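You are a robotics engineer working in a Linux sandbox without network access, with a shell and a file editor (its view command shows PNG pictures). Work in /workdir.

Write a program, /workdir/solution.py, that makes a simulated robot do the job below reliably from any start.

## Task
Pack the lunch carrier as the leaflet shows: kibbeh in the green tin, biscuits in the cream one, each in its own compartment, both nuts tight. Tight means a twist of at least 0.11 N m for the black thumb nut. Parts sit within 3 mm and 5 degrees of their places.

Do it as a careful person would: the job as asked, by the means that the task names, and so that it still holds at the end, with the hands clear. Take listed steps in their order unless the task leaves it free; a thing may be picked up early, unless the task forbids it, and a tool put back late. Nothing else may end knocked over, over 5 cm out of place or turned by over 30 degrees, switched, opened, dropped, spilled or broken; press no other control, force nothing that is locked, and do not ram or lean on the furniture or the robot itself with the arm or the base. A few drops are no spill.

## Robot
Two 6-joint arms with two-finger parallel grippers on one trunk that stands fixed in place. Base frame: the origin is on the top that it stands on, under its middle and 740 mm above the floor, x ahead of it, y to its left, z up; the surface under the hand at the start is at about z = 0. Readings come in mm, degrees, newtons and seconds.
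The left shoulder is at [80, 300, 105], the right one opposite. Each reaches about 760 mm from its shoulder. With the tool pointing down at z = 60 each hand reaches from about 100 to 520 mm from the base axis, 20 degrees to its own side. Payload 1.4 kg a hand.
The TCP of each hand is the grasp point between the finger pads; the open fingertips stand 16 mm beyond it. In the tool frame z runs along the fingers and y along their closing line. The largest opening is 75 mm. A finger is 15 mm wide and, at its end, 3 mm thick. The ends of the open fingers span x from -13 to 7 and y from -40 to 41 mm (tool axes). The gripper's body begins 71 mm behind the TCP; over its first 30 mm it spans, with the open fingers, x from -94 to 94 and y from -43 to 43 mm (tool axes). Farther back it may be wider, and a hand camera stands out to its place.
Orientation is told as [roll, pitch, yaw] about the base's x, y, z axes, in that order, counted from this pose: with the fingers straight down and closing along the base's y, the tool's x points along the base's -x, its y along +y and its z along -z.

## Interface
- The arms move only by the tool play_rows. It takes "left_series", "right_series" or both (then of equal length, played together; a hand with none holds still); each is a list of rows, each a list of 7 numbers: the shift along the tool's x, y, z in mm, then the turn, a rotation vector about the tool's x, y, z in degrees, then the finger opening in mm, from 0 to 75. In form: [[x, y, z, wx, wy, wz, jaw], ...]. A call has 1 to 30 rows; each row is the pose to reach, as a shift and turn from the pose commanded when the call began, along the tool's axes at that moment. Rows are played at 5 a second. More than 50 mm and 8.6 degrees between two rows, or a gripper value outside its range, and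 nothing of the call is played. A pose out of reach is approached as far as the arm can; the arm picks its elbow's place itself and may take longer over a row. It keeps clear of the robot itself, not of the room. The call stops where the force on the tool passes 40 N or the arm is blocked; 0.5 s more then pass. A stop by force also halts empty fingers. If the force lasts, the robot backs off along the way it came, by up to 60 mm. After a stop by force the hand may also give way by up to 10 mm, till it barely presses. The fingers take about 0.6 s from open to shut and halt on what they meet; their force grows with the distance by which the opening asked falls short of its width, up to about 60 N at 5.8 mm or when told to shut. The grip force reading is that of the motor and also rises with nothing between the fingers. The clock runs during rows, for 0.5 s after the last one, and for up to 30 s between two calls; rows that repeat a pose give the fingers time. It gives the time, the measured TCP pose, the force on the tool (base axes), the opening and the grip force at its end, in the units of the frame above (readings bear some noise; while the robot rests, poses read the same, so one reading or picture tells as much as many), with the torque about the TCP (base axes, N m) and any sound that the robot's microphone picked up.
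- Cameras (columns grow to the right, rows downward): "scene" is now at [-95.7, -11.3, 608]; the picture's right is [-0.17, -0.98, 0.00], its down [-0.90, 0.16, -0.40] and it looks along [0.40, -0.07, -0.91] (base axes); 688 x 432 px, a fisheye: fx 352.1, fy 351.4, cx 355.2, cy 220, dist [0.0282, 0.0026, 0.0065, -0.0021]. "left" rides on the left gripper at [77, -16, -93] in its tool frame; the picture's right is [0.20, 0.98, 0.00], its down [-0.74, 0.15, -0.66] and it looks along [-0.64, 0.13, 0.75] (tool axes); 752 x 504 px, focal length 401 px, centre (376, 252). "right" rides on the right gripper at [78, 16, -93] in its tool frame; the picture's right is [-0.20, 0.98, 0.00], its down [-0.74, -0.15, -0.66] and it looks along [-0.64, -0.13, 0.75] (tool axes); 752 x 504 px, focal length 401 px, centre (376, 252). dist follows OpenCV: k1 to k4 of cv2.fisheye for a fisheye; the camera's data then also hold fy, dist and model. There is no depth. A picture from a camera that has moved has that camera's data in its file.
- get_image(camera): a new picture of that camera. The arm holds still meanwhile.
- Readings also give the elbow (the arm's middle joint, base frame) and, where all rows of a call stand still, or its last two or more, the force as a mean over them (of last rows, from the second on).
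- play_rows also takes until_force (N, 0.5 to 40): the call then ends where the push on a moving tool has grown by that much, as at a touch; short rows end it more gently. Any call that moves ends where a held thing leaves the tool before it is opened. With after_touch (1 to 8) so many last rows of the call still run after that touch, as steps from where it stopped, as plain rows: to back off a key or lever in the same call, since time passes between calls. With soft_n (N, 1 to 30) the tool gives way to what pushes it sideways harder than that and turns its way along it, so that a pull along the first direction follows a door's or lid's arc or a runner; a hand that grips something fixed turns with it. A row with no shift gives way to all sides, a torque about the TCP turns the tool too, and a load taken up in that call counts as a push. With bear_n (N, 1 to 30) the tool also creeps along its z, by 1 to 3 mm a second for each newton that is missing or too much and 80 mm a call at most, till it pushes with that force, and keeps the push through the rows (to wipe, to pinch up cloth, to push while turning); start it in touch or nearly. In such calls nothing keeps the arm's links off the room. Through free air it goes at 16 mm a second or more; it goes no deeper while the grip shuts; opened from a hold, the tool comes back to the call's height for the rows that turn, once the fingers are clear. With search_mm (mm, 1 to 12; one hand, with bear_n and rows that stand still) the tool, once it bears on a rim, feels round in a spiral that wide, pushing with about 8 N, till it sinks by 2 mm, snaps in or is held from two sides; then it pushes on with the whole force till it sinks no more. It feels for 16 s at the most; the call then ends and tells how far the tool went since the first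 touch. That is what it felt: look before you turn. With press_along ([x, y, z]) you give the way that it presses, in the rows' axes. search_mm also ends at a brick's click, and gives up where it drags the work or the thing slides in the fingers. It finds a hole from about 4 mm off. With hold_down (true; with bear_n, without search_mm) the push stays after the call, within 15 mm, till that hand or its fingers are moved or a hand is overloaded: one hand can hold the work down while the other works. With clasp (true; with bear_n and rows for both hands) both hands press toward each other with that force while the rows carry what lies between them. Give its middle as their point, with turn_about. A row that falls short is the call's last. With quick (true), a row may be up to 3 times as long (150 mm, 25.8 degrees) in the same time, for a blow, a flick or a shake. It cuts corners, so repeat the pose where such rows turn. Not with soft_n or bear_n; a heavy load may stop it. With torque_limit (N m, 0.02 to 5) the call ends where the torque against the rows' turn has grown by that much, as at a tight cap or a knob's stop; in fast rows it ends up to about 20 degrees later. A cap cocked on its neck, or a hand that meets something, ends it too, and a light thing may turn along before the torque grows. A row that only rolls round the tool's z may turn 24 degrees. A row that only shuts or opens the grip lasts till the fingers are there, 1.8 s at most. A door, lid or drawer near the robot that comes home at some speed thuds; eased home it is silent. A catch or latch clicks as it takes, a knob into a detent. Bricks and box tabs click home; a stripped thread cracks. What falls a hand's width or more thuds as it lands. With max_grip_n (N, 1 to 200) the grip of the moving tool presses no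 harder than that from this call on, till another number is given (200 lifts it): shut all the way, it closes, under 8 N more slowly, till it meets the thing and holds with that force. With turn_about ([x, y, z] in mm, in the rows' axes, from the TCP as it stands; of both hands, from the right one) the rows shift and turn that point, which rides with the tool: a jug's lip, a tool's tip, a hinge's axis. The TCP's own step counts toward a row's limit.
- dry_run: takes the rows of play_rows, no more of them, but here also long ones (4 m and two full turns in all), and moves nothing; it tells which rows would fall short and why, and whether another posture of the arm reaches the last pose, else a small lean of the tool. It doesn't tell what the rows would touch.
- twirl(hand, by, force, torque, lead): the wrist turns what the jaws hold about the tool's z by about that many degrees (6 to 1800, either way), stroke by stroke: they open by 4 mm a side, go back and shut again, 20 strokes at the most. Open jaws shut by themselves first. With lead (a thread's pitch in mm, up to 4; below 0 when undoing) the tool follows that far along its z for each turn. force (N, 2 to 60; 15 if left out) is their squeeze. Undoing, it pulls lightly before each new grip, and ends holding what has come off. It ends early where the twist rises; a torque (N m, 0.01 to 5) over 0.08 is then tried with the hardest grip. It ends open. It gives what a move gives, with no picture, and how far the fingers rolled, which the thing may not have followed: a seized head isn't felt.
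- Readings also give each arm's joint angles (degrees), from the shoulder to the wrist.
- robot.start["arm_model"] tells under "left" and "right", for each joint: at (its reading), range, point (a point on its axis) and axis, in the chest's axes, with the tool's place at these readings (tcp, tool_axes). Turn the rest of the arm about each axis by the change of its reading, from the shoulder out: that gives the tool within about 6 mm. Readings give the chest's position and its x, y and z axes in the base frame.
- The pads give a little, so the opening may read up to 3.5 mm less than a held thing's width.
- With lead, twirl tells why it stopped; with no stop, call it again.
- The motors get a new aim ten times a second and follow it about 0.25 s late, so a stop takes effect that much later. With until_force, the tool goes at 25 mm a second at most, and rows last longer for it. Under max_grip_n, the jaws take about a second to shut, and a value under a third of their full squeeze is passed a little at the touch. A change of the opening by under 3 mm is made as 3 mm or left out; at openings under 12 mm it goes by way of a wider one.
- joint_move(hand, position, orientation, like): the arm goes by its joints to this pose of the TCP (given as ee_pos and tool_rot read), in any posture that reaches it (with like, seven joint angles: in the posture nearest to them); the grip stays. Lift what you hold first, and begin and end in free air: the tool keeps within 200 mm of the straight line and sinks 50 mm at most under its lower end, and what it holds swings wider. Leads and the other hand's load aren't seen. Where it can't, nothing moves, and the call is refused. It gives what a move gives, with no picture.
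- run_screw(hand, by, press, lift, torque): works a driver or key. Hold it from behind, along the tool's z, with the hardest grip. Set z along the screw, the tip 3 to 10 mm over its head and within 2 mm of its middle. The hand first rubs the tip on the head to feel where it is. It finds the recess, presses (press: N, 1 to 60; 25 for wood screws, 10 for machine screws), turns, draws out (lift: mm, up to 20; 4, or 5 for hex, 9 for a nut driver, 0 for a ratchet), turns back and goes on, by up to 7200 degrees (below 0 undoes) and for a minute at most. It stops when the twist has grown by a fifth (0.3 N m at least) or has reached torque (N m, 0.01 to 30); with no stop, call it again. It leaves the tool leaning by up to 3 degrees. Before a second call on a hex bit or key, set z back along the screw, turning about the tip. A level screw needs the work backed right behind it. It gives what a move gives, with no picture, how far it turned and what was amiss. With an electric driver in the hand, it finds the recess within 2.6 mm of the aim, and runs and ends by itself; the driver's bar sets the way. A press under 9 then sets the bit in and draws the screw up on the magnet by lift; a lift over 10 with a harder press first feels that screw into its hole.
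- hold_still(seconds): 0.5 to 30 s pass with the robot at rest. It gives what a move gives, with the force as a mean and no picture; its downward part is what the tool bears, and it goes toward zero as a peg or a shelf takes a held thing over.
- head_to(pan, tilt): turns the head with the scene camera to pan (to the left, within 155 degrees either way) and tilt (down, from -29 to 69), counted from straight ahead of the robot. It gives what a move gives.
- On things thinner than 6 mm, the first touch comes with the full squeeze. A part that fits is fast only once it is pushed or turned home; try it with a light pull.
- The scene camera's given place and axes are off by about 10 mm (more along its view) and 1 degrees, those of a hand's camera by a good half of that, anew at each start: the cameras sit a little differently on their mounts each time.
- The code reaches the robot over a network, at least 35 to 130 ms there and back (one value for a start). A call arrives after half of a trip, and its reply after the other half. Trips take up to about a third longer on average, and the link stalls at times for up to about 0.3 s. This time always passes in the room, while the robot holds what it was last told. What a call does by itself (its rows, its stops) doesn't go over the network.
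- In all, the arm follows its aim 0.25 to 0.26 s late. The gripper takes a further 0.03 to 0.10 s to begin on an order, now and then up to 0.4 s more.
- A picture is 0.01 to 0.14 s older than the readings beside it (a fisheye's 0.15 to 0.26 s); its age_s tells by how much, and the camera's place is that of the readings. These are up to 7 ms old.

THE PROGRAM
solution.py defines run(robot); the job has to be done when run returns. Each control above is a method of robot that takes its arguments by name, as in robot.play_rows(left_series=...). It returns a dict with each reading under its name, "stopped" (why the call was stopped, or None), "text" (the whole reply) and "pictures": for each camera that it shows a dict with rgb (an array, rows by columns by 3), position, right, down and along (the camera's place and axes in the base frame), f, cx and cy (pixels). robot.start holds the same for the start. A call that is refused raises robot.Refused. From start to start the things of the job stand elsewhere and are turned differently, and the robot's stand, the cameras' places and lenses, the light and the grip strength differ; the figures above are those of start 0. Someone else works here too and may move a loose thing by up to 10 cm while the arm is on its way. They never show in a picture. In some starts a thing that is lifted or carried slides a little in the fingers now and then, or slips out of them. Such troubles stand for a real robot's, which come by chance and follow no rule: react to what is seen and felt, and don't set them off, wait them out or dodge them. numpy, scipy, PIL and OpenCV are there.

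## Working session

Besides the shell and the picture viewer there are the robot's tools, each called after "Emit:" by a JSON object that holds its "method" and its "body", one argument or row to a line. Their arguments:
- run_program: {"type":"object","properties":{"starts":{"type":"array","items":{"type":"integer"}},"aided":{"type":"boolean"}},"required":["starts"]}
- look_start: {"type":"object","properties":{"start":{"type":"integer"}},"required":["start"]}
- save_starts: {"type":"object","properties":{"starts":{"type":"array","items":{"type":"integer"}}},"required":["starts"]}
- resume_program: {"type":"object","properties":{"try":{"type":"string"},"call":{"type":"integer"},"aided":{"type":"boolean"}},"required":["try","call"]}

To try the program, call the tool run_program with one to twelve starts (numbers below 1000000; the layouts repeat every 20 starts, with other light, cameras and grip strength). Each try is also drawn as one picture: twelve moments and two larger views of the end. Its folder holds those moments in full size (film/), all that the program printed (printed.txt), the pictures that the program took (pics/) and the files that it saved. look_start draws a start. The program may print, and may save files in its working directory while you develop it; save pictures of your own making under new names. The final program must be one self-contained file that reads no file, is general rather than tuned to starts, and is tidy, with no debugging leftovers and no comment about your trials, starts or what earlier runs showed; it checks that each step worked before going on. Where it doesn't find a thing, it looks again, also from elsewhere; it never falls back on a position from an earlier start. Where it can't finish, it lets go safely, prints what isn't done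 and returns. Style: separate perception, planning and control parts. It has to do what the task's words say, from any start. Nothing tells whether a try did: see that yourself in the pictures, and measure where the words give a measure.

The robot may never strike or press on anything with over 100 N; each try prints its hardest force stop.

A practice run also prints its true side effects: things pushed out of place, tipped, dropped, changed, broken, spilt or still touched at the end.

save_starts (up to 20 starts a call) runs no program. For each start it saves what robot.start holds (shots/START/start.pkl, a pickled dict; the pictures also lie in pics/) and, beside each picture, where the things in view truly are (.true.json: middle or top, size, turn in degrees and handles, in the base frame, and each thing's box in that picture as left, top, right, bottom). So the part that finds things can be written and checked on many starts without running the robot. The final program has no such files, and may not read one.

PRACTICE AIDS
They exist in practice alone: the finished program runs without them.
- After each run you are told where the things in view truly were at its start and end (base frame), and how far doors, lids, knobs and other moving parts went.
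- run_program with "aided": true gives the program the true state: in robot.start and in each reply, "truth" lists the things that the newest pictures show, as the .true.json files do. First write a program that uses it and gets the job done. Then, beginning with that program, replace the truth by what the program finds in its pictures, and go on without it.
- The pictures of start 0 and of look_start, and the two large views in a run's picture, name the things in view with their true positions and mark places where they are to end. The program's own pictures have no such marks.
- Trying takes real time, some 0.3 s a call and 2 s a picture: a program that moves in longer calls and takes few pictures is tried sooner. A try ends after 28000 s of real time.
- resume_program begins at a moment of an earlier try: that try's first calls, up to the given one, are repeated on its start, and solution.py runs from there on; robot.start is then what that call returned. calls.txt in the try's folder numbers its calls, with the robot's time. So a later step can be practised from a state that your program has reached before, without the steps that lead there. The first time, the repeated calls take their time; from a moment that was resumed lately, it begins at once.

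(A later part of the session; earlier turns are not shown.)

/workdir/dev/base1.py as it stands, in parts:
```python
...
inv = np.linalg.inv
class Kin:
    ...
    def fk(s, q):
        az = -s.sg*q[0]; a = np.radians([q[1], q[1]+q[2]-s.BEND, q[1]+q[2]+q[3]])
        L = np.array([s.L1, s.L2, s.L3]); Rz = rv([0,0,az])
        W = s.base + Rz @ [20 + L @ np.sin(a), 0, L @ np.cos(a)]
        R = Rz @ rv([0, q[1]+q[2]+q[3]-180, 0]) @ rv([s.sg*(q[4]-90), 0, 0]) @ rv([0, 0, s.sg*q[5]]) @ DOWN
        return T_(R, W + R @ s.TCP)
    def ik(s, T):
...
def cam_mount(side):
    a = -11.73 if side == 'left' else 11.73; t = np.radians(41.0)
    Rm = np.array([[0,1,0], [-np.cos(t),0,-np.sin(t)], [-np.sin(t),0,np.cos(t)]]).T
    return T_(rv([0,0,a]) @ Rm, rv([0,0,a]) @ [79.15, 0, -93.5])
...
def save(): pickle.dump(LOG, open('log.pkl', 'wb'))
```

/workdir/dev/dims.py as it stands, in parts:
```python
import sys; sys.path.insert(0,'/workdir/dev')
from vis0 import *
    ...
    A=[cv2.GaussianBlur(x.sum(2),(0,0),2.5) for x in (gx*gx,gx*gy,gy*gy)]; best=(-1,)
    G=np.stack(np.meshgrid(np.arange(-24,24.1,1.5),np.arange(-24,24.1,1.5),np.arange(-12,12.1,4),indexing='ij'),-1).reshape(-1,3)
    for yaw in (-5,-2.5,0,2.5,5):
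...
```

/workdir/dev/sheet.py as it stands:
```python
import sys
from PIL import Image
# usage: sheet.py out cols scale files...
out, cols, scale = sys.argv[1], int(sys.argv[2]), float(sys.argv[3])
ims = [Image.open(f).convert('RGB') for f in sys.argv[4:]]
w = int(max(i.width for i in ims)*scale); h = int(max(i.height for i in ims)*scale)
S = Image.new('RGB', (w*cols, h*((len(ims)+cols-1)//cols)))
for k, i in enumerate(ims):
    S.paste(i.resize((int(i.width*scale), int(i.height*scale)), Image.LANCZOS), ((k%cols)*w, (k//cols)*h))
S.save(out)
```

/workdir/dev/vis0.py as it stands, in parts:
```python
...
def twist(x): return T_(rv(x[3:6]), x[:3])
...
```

View /tmp/tin.png

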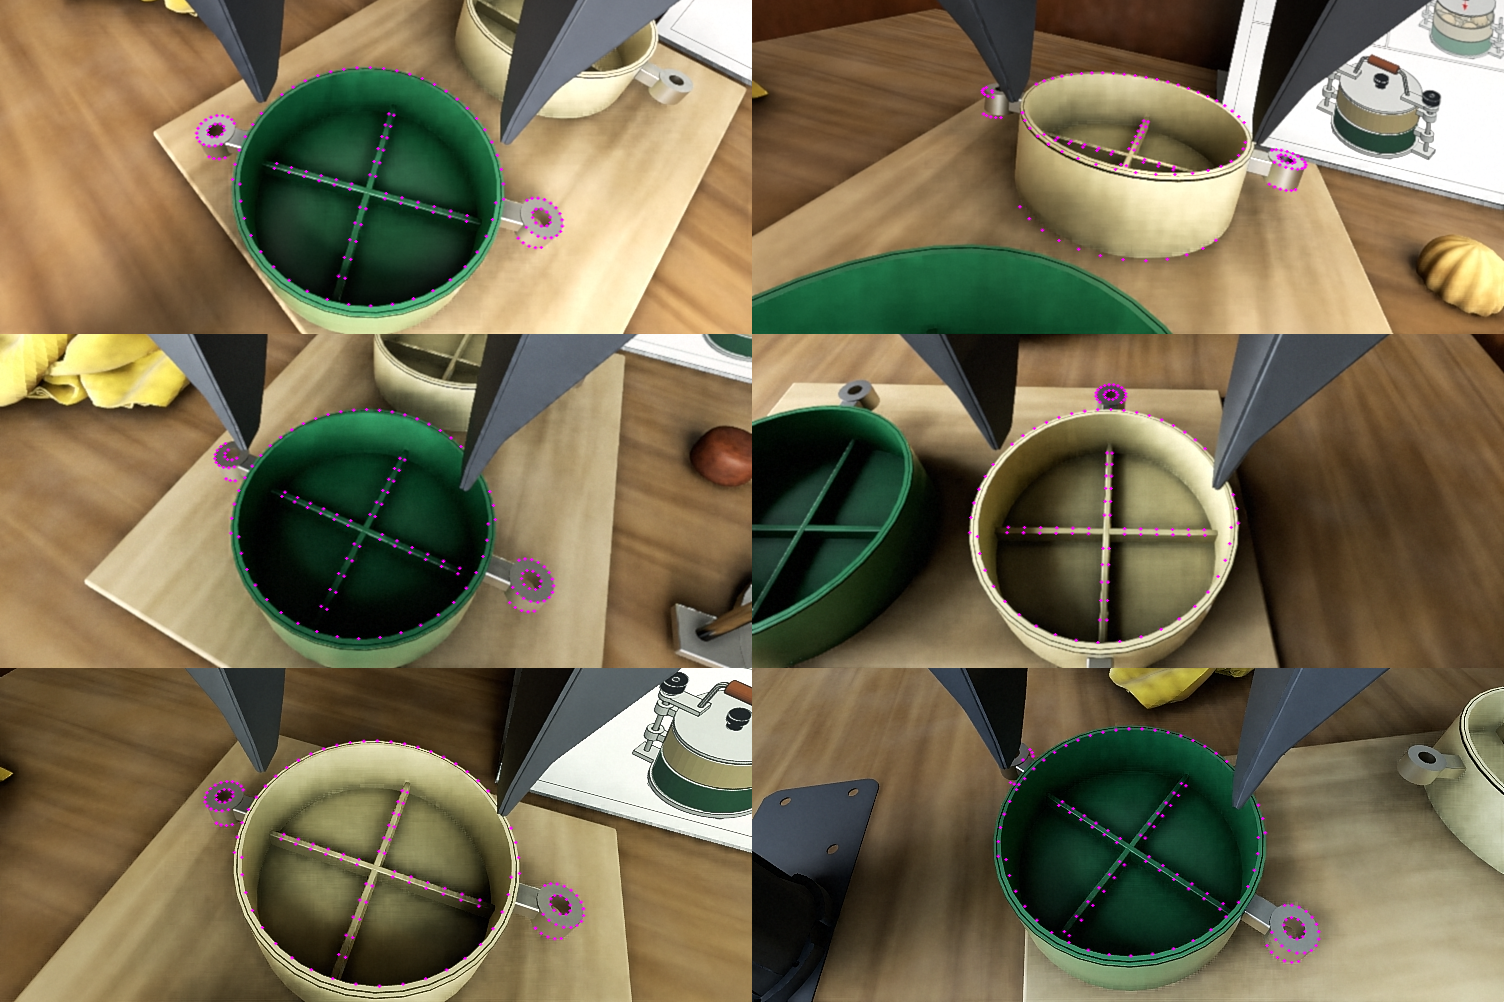

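```bash
cd /workdir; sed -i 's/np.arange(-12,12.1,4)/np.arange(-15,15.1,3)/' dev/dims.py; python3 dev/dims.py frame v & python3 dev/dims.py handle v > /tmp/h.txt; python3 dev/dims.py lid > /tmp/l.txt; wait; cat /tmp/h.txt /tmp/l.txt; python3 dev/sheet.py /tmp/a.png 2 0.55 /tmp/frame.png /tmp/handle.png /tmp/lid.png
```

```text
{'zp': 8.0, 'a': 78.08, 'rp': 2.75, 'rt': 1.66, 'wt': 10.95}
0 8 l [61 14 83 84 90  1] dp [-8.3 -1.4 -4.9] dR [-1.3  0.7  4.3] [  0.77 110.  ]
0 9 l [ 62  12  84  83  90 -28] dp [-8.8  0.4 -5.4] dR [-1.2  0.5  4.9] [  0.72 129.  ]
0 10 l [ 49 -17 119  66  80 -40] dp [-9.5 -0.1 -2.9] dR [-1.2  1.3  4.9] [ 0.84 65.  ]
0 11 l [ 54  -9 113  60  79 -35] dp [-8.1  0.9 -3.2] dR [-1.2  1.6  4.2] [  0.66 116.  ]
0 24 r [ 60   2 103  58  80 -28] dp [ 2.7  2.6 -3.4] dR [-1.5 -3.   2.4] [  0.71 120.  ]
3 8 l [66 10 85 85 90  1] dp [-9.2 -4.9 -5. ] dR [-1.4  0.2  1.4] [ 0.7 96. ]
3 9 l [ 60  -1  98  77  82 -54] dp [-7.7 -4.  -3.3] dR [-1.5  0.5  1.1] [ 0.71 98.  ]
3 10 l [70  1 96 77 98 55] dp [-8.2 -4.8 -3.6] dR [-1.6  0.9  1.8] [  0.75 110.  ]
3 11 l [ 66 -11 108  68  90   1] dp [-9.  -4.7 -2.5] dR [-1.3  0.6  1. ] [ 0.65 93.  ]
8 8 l [38 11 84 84 90  1] dp [ 2.2 -1.5 -2.3] dR [-0.  -0.3  3. ] [  0.67 100.  ]
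8 9 l [ 33   0  97  77  82 -54] dp [-3.2 -0.9 -1.9] dR [ 0.7 -1.6  2.9] [  0.61 110.  ]
8 10 l [43  2 95 77 98 55] dp [ 2.2 -4.1 -1.3] dR [ 0.  -0.7  3.6] [  0.62 116.  ]
8 11 l [ 39 -10 107  68  90   1] dp [ 1.4 -1.9 -0.8] dR [-0.4  0.   3.3] [  0.6 100. ]
8 20 r [60 31 58 76 90  0] dp [-8.9  8.4 -2.2] dR [ 2.  -1.3 -1.9] [  0.63 128.  ]
8 21 r [ 69  38  48  83 107  57] dp [-1.6  6.8  2.4] dR [ 3.2  1.3 -1.3] [  0.45 113.  ]
8 22 r [ 52  34  55  80  73 -56] dp [-7.2  7.  -2. ] dR [ 1.2 -1.7 -2. ] [  0.65 117.  ]
8 23 r [60 32 58 76 90  0] dp [-7.5  8.3 -2.4] dR [ 2.1 -1.3 -2. ] [  0.64 127.  ]
10 8 l [34 16 78 81 90  1] dp [-0.4 -9.7 -0.2] dR [-1.4 -1.3 -1.2] [  0.68 102.  ]
10 9 l [ 29  13  82  79  82 -53] dp [-2.4 -8.4 -0. ] dR [-1.7 -3.  -1.5] [  0.75 103.  ]
10 10 l [38 15 79 80 98 54] dp [-4.  -8.5 -0.7] dR [-1.8 -2.  -0.9] [  0.72 126.  ]
10 11 l [34  3 95 67 90  1] dp [-1.8 -8.3  2.9] dR [-1.3 -1.6 -1.1] [  0.6 105. ]
10 20 r [54 40 45 80 90  1] dp [-0.5  1.7 -3.9] dR [-0.6 -0.5  1.9] [  0.7 109. ]
10 21 r [ 64  41  45  81 112  59] dp [-0.  -0.7 -5.7] dR [-1.2  0.3  1.8] [  0.73 118.  ]
10 22 r [ 43  37  52  78  69 -58] dp [ 1.   1.9 -3.1] dR [ 0.4 -0.9  2.2] [  0.66 110.  ]
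10 23 r [54 40 43 82 90  1] dp [ 0.1  0.6 -4.4] dR [-0.6 -0.5  1.7] [  0.72 109.  ]
19 8 l [52 19 74 82 90  0] dp [ 4.9  7.5 -5. ] dR [ 1.1 -0.8 -4.5] [  0.51 119.  ]
19 9 l [ 48  14  81  79  82 -53] dp [ 4.4  1.1 -4.5] dR [ 2.2 -0.9 -3.8] [  0.72 122.  ]
19 10 l [56 17 77 80 98 54] dp [ 4.3  6.3 -2.9] dR [ 2.6  0.2 -3.9] [  0.67 129.  ]
19 11 l [52  5 93 67 91  2] dp [ 3.9  4.4 -5.2] dR [ 2.8 -1.3 -3.9] [  0.72 129.  ]
19 20 r [55 23 69 83 90  1] dp [-6.4  2.  -5. ] dR [ 0.3 -0.1 -4.5] [  0.71 128.  ]
19 21 r [58 21 71 81 98 54] dp [-2.4  1.7 -5.5] dR [ 0.9  0.1 -4.5] [  0.69 119.  ]
19 22 r [ 50  19  74  81  82 -53] dp [-6.  -1.5 -4.9] dR [ 0.1  0.3 -4.4] [  0.75 121.  ]
19 23 r [54  9 89 68 90  0] dp [-4.8  1.1 -3.2] dR [ 0.2  1.  -4.3] [  0.63 129.  ]
{'zg': 45.9, 'rg': 7.88, 'zt': 6.24, 'rh': 3.7, 'xw': 40.01, 'rw': 1.75, 'xi': 35.54, 'w': 9.42}
0 25 r [  4   4 103  73  90   4] dp [-0.4  1.5 -1.2] dR [-2.4 -1.   2.6] [  0.73 116.  ]
0 26 r [  3   8 106  65  90   3] dp [-0.5  0.6 -0.3] dR [-2.  -0.9  2.7] [  0.73 112.  ]
0 27 r [  5 -22 132  45  92   4] dp [-1.  -1.4 -1. ] dR [-2.5 -1.2  1.7] [  0.7 113. ]
0 28 r [  8  -4 104  79  90 -81] dp [  6.4  -7.9 -12.9] dR [3.8 0.5 3.1] [ 0.47 92.  ]
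0 29 r [  0  -1 101  79  90  60] dp [-2.6 -0.1 -0.6] dR [-1.4 -0.3  3.3] [  0.57 103.  ]
8 24 r [16  4 99 77 90  1] dp [-2.1  5.9 -1.3] dR [-0.6 -3.3 -3. ] [  0.67 116.  ]
8 25 r [ 10   1 102  76  90  64] dp [ 1.3 -0.4  1.4] dR [ 1.  -2.3 -2.3] [ 0.57 95.  ]
8 26 r [ 22   0 104  76  90 -64] dp [-0.8  3.4  0.2] dR [-0.1 -1.8 -3.4] [ 0.54 85.  ]
10 24 r [ 15   4 100  76  90   1] dp [-1.5  4.9 -1.5] dR [-1.3 -0.3  1.7] [  0.67 117.  ]
10 25 r [  9   1 102  76  90  64] dp [-1.9  0.  -0.1] dR [1.  0.2 2.7] [ 0.57 88.  ]
10 26 r [ 21   0 104  76  90 -64] dp [ 2.1 -4.8  1.1] dR [1.4 0.6 1.9] [ 0.54 88.  ]
19 24 r [ -7   3 100  77  90   0] dp [-1.1  2.4 -2.2] dR [ 0.8 -1.3 -4.5] [  0.7 119. ]
19 25 r [-13   0 104  76  90  64] dp [ 3.  -1.8 -0.8] dR [ 1.4 -0.7 -4.1] [ 0.63 89.  ]
19 26 r [ -1  -1 105  76  90 -64] dp [-5.5  2.8 -0.6] dR [-0.6 -1.4 -5.2] [  0.61 116.  ]
{'zt': 9.36, 'rk': 10.61, 'zb': 7.4}
```

View /tmp/a.png

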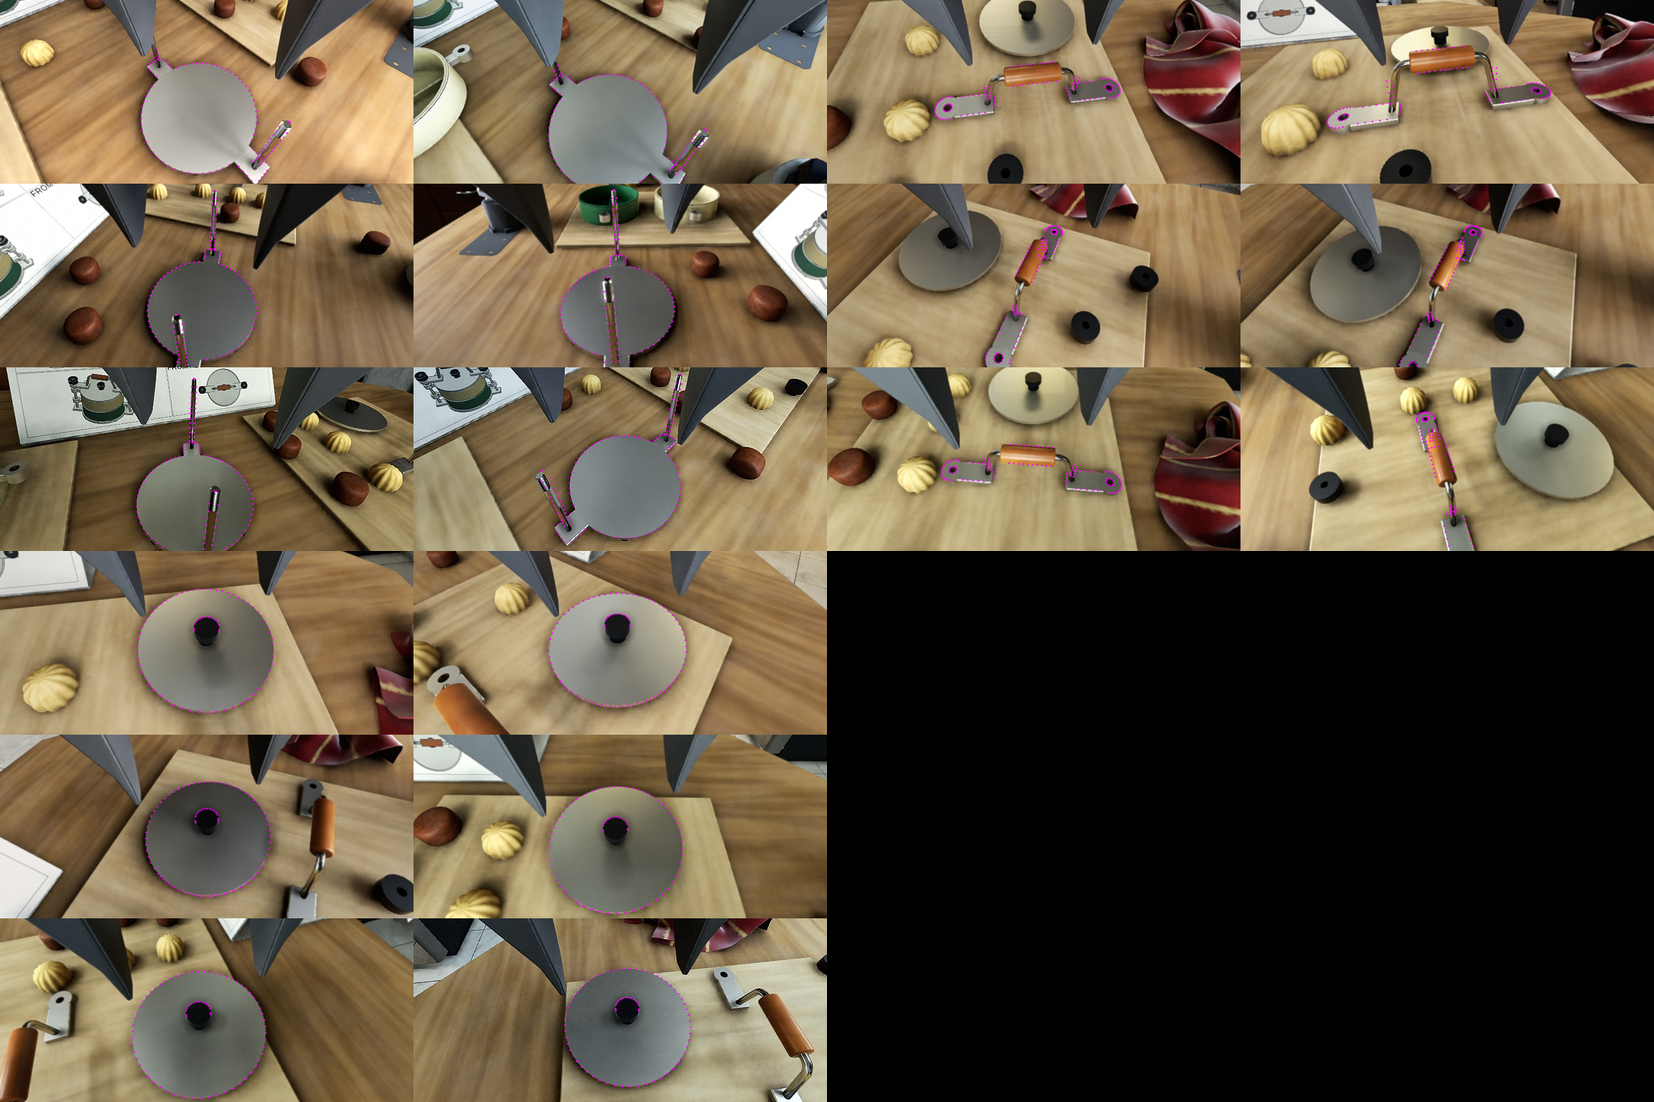

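```bash
cd /workdir
cat > dev/errfit.py <<'EOF'
import sys; sys.path.insert(0,'/workdir/dev')
from vis0 import *
from scipy.optimize import least_squares
np.set_printoptions(suppress=True,linewidth=170,precision=1)
D=[d for k in ('tin','frame','handle') for d in pickle.load(open(f'/tmp/poses_{k}.pkl','rb')) if d['qual'][0]>(.69 if k=='tin' else .59)]
def lg(T): return np.r_[T[:3,3],np.degrees(Rot.from_matrix(T[:3,:3]).as_rotvec())]
for mode in ('joints','joints+base','joints+base+tool','joints+tool'):
  print(mode)
  for s in (0,8,10,19):
    Ds=[d for d in D if d['s']==s]; objs=sorted({tuple(np.round(d['O'][:2,3])) for d in Ds})
    def res(x,raw=False):
        r=[]
        for d in Ds:
            a=x[:15] if d['side']=='left' else x[15:30]; k=Kin(d['side']); o=x[31+3*objs.index(tuple(np.round(d['O'][:2,3]))):][:3]
            q=k.ik(d['T']); T=k.fk(q+a[:6]); T[:3,3]+=a[6:9]; T=T@twist(a[9:15])
            O=d['O']@twist([o[0],o[1],x[30]*(d['kind']=='frame'),0,0,o[2]])
            e=lg(inv(d['C'])@inv(T@d['Mt'])@O); r.append(e if raw else e/[.6,.6,.6,.4,.4,.4])
        if raw: return np.array(r)
        sd=[3]*6+[15 if 'base' in mode else .01]*3+([15]*3+[3]*3 if 'tool' in mode else [.5]*3+[.2]*3)
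        return np.r_[np.ravel(r),x[:30]/np.tile(sd,2),x[30]/5,x[31:]/.3]
    sol=least_squares(res,np.zeros(31+3*len(objs)),loss='soft_l1'); r=res(sol.x,True)
    print(' ',s,round(sol.cost),np.sqrt((r**2).mean(0)),'L',sol.x[:15],'dz',sol.x[30].round(1))
EOF
python3 dev/errfit.py
```

```text
joints
  0 59 [1.7 0.7 0.8 0.5 0.5 0.3] L [-0.7 -0.4  0.6 -0.6 -1.2  3.5 -0.   0.  -0.   0.2 -0.3 -0.2  0.6 -0.2  0. ] dz 3.7
  8 57 [0.5 0.6 1.3 0.7 0.3 0.3] L [-0.1 -0.4  0.4 -0.8  0.7  2.9 -0.  -0.   0.   1.   0.2 -0.1 -0.1 -0.  -0. ] dz 1.7
  10 115 [0.9 1.6 1.9 0.9 0.5 0.2] L [-0.1 -1.5  1.4 -2.  -0.8 -1.  -0.   0.  -0.   0.4  0.1 -0.1 -0.  -0.1 -0. ] dz 2.0
  19 94 [1.1 1.6 0.9 0.6 0.5 0.3] L [ 0.5  0.1  0.4  0.2  1.2 -3.   0.  -0.   0.   0.1  0.1 -0.1 -0.2  0.3 -0. ] dz 3.1
joints+base
  0 28 [0.5 0.5 0.5 0.5 0.3 0.2] L [-0.2 -0.2 -0.1 -0.7 -1.5  4.1 -2.7  4.6 -2.2  1.  -0.1 -0.3  0.1  0.1  0. ] dz 3.7
  8 29 [0.3 0.4 0.4 0.6 0.3 0.3] L [-0.  -0.1 -0.  -0.9  0.8  2.9 -3.7  0.1 -0.8  1.   0.2 -0.  -0.1  0.  -0. ] dz 1.5
  10 32 [0.4 0.5 0.5 0.5 0.5 0.2] L [ -0.3   0.1  -0.6  -2.6  -1.   -1.2 -13.2   0.2  -1.5   0.6  -0.1  -0.1  -0.1   0.1   0. ] dz 0.9
  19 41 [0.6 0.4 0.8 0.5 0.5 0.3] L [ 0.4 -0.1  0.1  1.3  1.1 -3.2  6.5 -2.8 -2.4  0.6  0.1 -0.1 -0.2  0.  -0. ] dz 2.6
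joints+base+tool
  0 21 [0.6 0.3 0.4 0.4 0.3 0.2] L [-0.2 -0.2 -0.8 -0.1 -1.4  2.  -3.2  4.  -8.8  0.9 -1.7 -4.   0.2  0.1 -2. ] dz 3.6
  8 26 [0.3 0.4 0.4 0.6 0.3 0.3] L [-0.  -0.   0.  -1.   0.8  1.5 -3.6  0.2 -0.4  1.3 -1.  -0.1 -0.2 -0.  -1.5] dz 1.4
  10 28 [0.4 0.5 0.4 0.5 0.5 0.2] L [ -0.4   0.2  -0.9  -2.4  -1.   -0.6 -13.2   0.1  -3.5   0.8   0.1  -1.3  -0.2   0.    0.6] dz 0.9
  19 38 [0.6 0.4 0.8 0.5 0.4 0.3] L [ 0.4 -0.1  0.2  1.3  1.1 -1.6  6.6 -2.8 -2.9  0.9  1.2 -1.  -0.3 -0.1  1.6] dz 2.7
joints+tool
  0 45 [0.9 0.6 0.7 0.5 0.6 0.3] L [-0.6 -0.3  0.8 -0.9 -1.1  1.8 -0.   0.  -0.   0.7 -1.4 -1.7  0.7 -0.4 -1.8] dz 3.1
  8 47 [0.5 0.6 0.7 0.7 0.3 0.3] L [-0.  -0.2  0.5 -0.9  0.7  1.5 -0.   0.   0.   1.5 -0.8 -0.9 -0.1 -0.3 -1.4] dz 1.4
  10 109 [1.  1.6 1.8 0.9 0.5 0.2] L [-0.  -1.3  1.4 -2.1 -0.7 -0.5 -0.   0.  -0.   1.1  0.8 -1.1  0.1 -0.3  0.5] dz 1.9
  19 90 [1.3 1.7 0.9 0.6 0.5 0.3] L [ 0.5  0.1  0.7 -0.1  1.1 -1.5  0.  -0.   0.  -0.1  1.1 -1.5 -0.3  0.5  1.5] dz 3.1
```

```bash
cd /workdir
ls runs/005_start8/film; python3 -c "
from PIL import Image
im=Image.open('runs/005_start8/film.png'); print(im.size); w,h=im.size; im.crop((0,int(h*.55),w,h)).save('/tmp/a.png')"
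```

```text
00_0s.png
01_11s.png
02_22s.png
03_28s.png
04_41s.png
05_54s.png
06_66s.png
07_77s.png
08_92s.png
09_99s.png
10_105s.png
11_107s.png
(1280, 1000)
```

View /tmp/a.png

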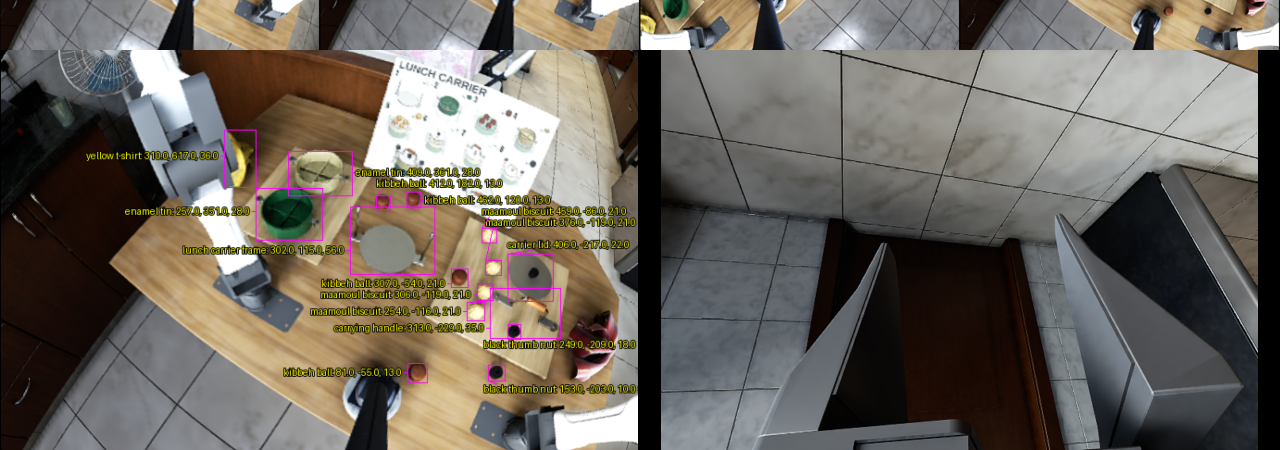

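```bash
cd /workdir; ls -la . dev runs; cat dev/base1.py
```

```text
.:
total 40
drwxr-xr-x  7 agent agent 4096 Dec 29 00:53 .
drwxr-xr-x 22 root  root  4096 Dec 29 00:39 ..
drwxr-xr-x  2 agent agent 4096 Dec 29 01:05 dev
drwxr-xr-x  2 agent agent 4096 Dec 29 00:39 pics
drwxr-xr-x  9 agent agent 4096 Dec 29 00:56 runs
drwxr-xr-x 22 agent agent 4096 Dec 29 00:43 shots
-rw-r--r--  1 agent agent 7306 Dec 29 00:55 solution.py
drwxr-xr-x  3 agent agent 4096 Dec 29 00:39 start0

dev:
total 72
drwxr-xr-x 2 agent agent 4096 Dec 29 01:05 .
drwxr-xr-x 7 agent agent 4096 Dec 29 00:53 ..
-rw-r--r-- 1 agent agent 1234 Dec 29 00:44 base0.py
-rw-r--r-- 1 agent agent 5004 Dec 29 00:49 base1.py
-rw-r--r-- 1 agent agent  848 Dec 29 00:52 crop.py
-rw-r--r-- 1 agent agent 8039 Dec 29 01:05 dims.py
-rw-r--r-- 1 agent agent 1426 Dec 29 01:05 errfit.py
-rw-r--r-- 1 agent agent 2669 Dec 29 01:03 finger.pkl
-rw-r--r-- 1 agent agent 2703 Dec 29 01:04 finger3.pkl
-rw-r--r-- 1 agent agent 5187 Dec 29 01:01 finger_ba.py
-rw-r--r-- 1 agent agent 4827 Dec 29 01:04 finger_ba2.py
-rw-r--r-- 1 agent agent  494 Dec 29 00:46 sheet.py
-rw-r--r-- 1 agent agent  739 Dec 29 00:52 showlog.py
-rw-r--r-- 1 agent agent 2112 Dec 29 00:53 vis0.py

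runs:
total 36
drwxr-xr-x 9 agent agent 4096 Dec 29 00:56 .
drwxr-xr-x 7 agent agent 4096 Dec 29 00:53 ..
drwxr-xr-x 3 agent agent 4096 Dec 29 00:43 002_start1
drwxr-xr-x 4 agent agent 4096 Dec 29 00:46 003_start0
drwxr-xr-x 4 agent agent 4096 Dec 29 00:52 004_start0
drwxr-xr-x 4 agent agent 4096 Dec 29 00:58 005_start10
drwxr-xr-x 4 agent agent 4096 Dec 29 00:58 005_start19
drwxr-xr-x 4 agent agent 4096 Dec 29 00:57 005_start3
drwxr-xr-x 4 agent agent 4096 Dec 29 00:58 005_start8
import numpy as np, time, pickle, json
from scipy.spatial.transform import Rotation as Rot
DOWN = np.diag([-1., 1., -1.])
def rpy2R(rpy): return Rot.from_euler('xyz', rpy, degrees=True).as_matrix() @ DOWN
def R2rpy(R): return Rot.from_matrix(R @ DOWN.T).as_euler('xyz', degrees=True)
def rv(w): return Rot.from_rotvec(np.radians(np.asarray(w, float))).as_matrix()
def T_(R, p):
    T = np.eye(4); T[:3,:3] = R; T[:3,3] = p; return T
inv = np.linalg.inv
class Kin:
    L1, L2, BEND, L3, TCP = 264.0, 252.3, 13.76, 74.0, np.array([44.0, 0, 166.2])
    def __init__(s, side):
        s.sg = 1 if side == 'left' else -1
        s.base = np.array([60., 300.*s.sg, 105.])
        s.lo = np.array([-148, -88, 2, -88, 2, -118.]); s.hi = np.array([173, 118, 175, 88, 178, 118.])
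    def fk(s, q):
        az = -s.sg*q[0]; a = np.radians([q[1], q[1]+q[2]-s.BEND, q[1]+q[2]+q[3]])
        L = np.array([s.L1, s.L2, s.L3]); Rz = rv([0,0,az])
        W = s.base + Rz @ [20 + L @ np.sin(a), 0, L @ np.cos(a)]
        R = Rz @ rv([0, q[1]+q[2]+q[3]-180, 0]) @ rv([s.sg*(q[4]-90), 0, 0]) @ rv([0, 0, s.sg*q[5]]) @ DOWN
        return T_(R, W + R @ s.TCP)
    def ik(s, T):
        R = T[:3,:3]; W = T[:3,3] - R @ s.TCP - s.base
        az = np.arctan2(W[1], W[0]); M = rv([0,0,-np.degrees(az)]) @ R
        a = M[:,2]; d5 = np.degrees(np.arcsin(np.clip(a[1], -1, 1))); phi = np.degrees(np.arctan2(a[0], a[2])) % 360
        r = np.hypot(W[0], W[1]) - 20 - s.L3*np.sin(np.radians(phi)); h = W[2] - s.L3*np.cos(np.radians(phi))
        c = (r*r + h*h - s.L1**2 - s.L2**2)/(2*s.L1*s.L2)
        if abs(c) > 1: return None
        e = np.arccos(c); q2 = np.degrees(np.arctan2(r, h) - np.arctan2(s.L2*np.sin(e), s.L1 + s.L2*np.cos(e)))
        q3 = np.degrees(e) + s.BEND
        N = (rv([0, phi-180, 0]) @ rv([d5,0,0])).T @ M @ DOWN
        return np.array([-s.sg*np.degrees(az), q2, q3, phi-q2-q3, 90+s.sg*d5, s.sg*np.degrees(np.arctan2(N[1,0], N[0,0]))])
    def margin(s, T):
        q = s.ik(T)
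        if q is None: return -99
        return min(np.min(q-s.lo), np.min(s.hi-q), q[2]-s.BEND-12)
def cam_mount(side):
    a = -11.73 if side == 'left' else 11.73; t = np.radians(41.0)
    Rm = np.array([[0,1,0], [-np.cos(t),0,-np.sin(t)], [-np.sin(t),0,np.cos(t)]]).T
    return T_(rv([0,0,a]) @ Rm, rv([0,0,a]) @ [79.15, 0, -93.5])
LOG = []
class A:
    def __init__(s, robot, side):
        s.r = robot; s.side = side; s.k = Kin(side); s.take(robot.start); s.cmd = s.T.copy(); s.jaw = 75
    def take(s, o):
        s.o = o; s.T = T_(rpy2R(o[s.side+'_tool_rot']), o[s.side+'_ee_pos'])
        s.q = np.delete(o[s.side+'_joint angles'], 2)
    def play(s, Ts, jaw=None, verbose=True, **kw):
        if jaw is not None: s.jaw = jaw
        for i in range(0, len(Ts), 30):
            rows = []
            for T in Ts[i:i+30]:
                D = inv(s.cmd) @ T
                rows.append([*map(float, D[:3,3]), *map(float, np.degrees(Rot.from_matrix(D[:3,:3]).as_rotvec())), float(s.jaw)])
            o = s.r.play_rows(**{s.side+'_series': rows}, **kw); s.take(o); s.cmd = Ts[i:i+30][-1].copy()
            extra = [f'{k}: {v}' for k, v in o.items() if 'reach' in k or 'sound' in k or 'heard' in k]
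            if verbose: print(s.side, 'cmd', np.round(s.cmd[:3,3],1), np.round(R2rpy(s.cmd[:3,:3]),1), 'err', np.round(s.T[:3,3]-s.cmd[:3,3],1), np.round(np.degrees(Rot.from_matrix(s.T[:3,:3] @ s.cmd[:3,:3].T).as_rotvec()),1), 'F', o[s.side+'_force'], 'gap', o[s.side+'_finger_gap'], o['stopped'], o['time_s'], extra)
            if o['stopped'] or any('reach' in k for k in o):
                s.cmd = s.T.copy(); break
        return o
    def line(s, T, step=30, **kw):
        D = T[:3,3]-s.cmd[:3,3]; w = np.degrees(Rot.from_matrix(T[:3,:3] @ s.cmd[:3,:3].T).as_rotvec())
        n = int(max(1, np.ceil(np.linalg.norm(D)/step), np.ceil(np.linalg.norm(w)/8)))
        return s.play([T_(rv(w*k/n) @ s.cmd[:3,:3], s.cmd[:3,3]+D*k/n) for k in range(1, n+1)], **kw)
    def joint(s, T, **kw):
        q0 = s.k.ik(s.cmd); q1 = s.k.ik(T); n = 1
        assert s.k.margin(T) > 0, ('unreachable', T[:3,3], q1)
        while True:
            Ts = [s.k.fk(q0+(q1-q0)*k/n) for k in range(n+1)]
            if all(np.linalg.norm(a[:3,3]-b[:3,3]) < 40 and np.degrees(Rot.from_matrix(a[:3,:3].T @ b[:3,:3]).magnitude()) < 8 for a, b in zip(Ts, Ts[1:])): break
            n += 1
        return s.play(Ts[1:], **kw)
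    def shot(s, tag=''):
        o = s.r.get_image(camera=s.side); p = o['pictures'][s.side]
        LOG.append(dict(side=s.side, tag=tag, T=s.T.copy(), q=s.q.copy(), gap=s.o[s.side+'_finger_gap'], pic=p, truth=o.get('truth'), force=s.o[s.side+'_force']))
        return p
    def view(s, target, dist, yaw, pitch, px=(376, 150)):
        R = rv([0,0,yaw]) @ rv([0,-pitch,0]) @ DOWN
        d = np.array([(px[0]-376)/401.1, (px[1]-252)/401.1, 1]); d *= dist/np.linalg.norm(d)
        return T_(R, np.array(target, float) - R @ (cam_mount(s.side) @ [*d, 1])[:3])
def save(): pickle.dump(LOG, open('log.pkl', 'wb'))
```

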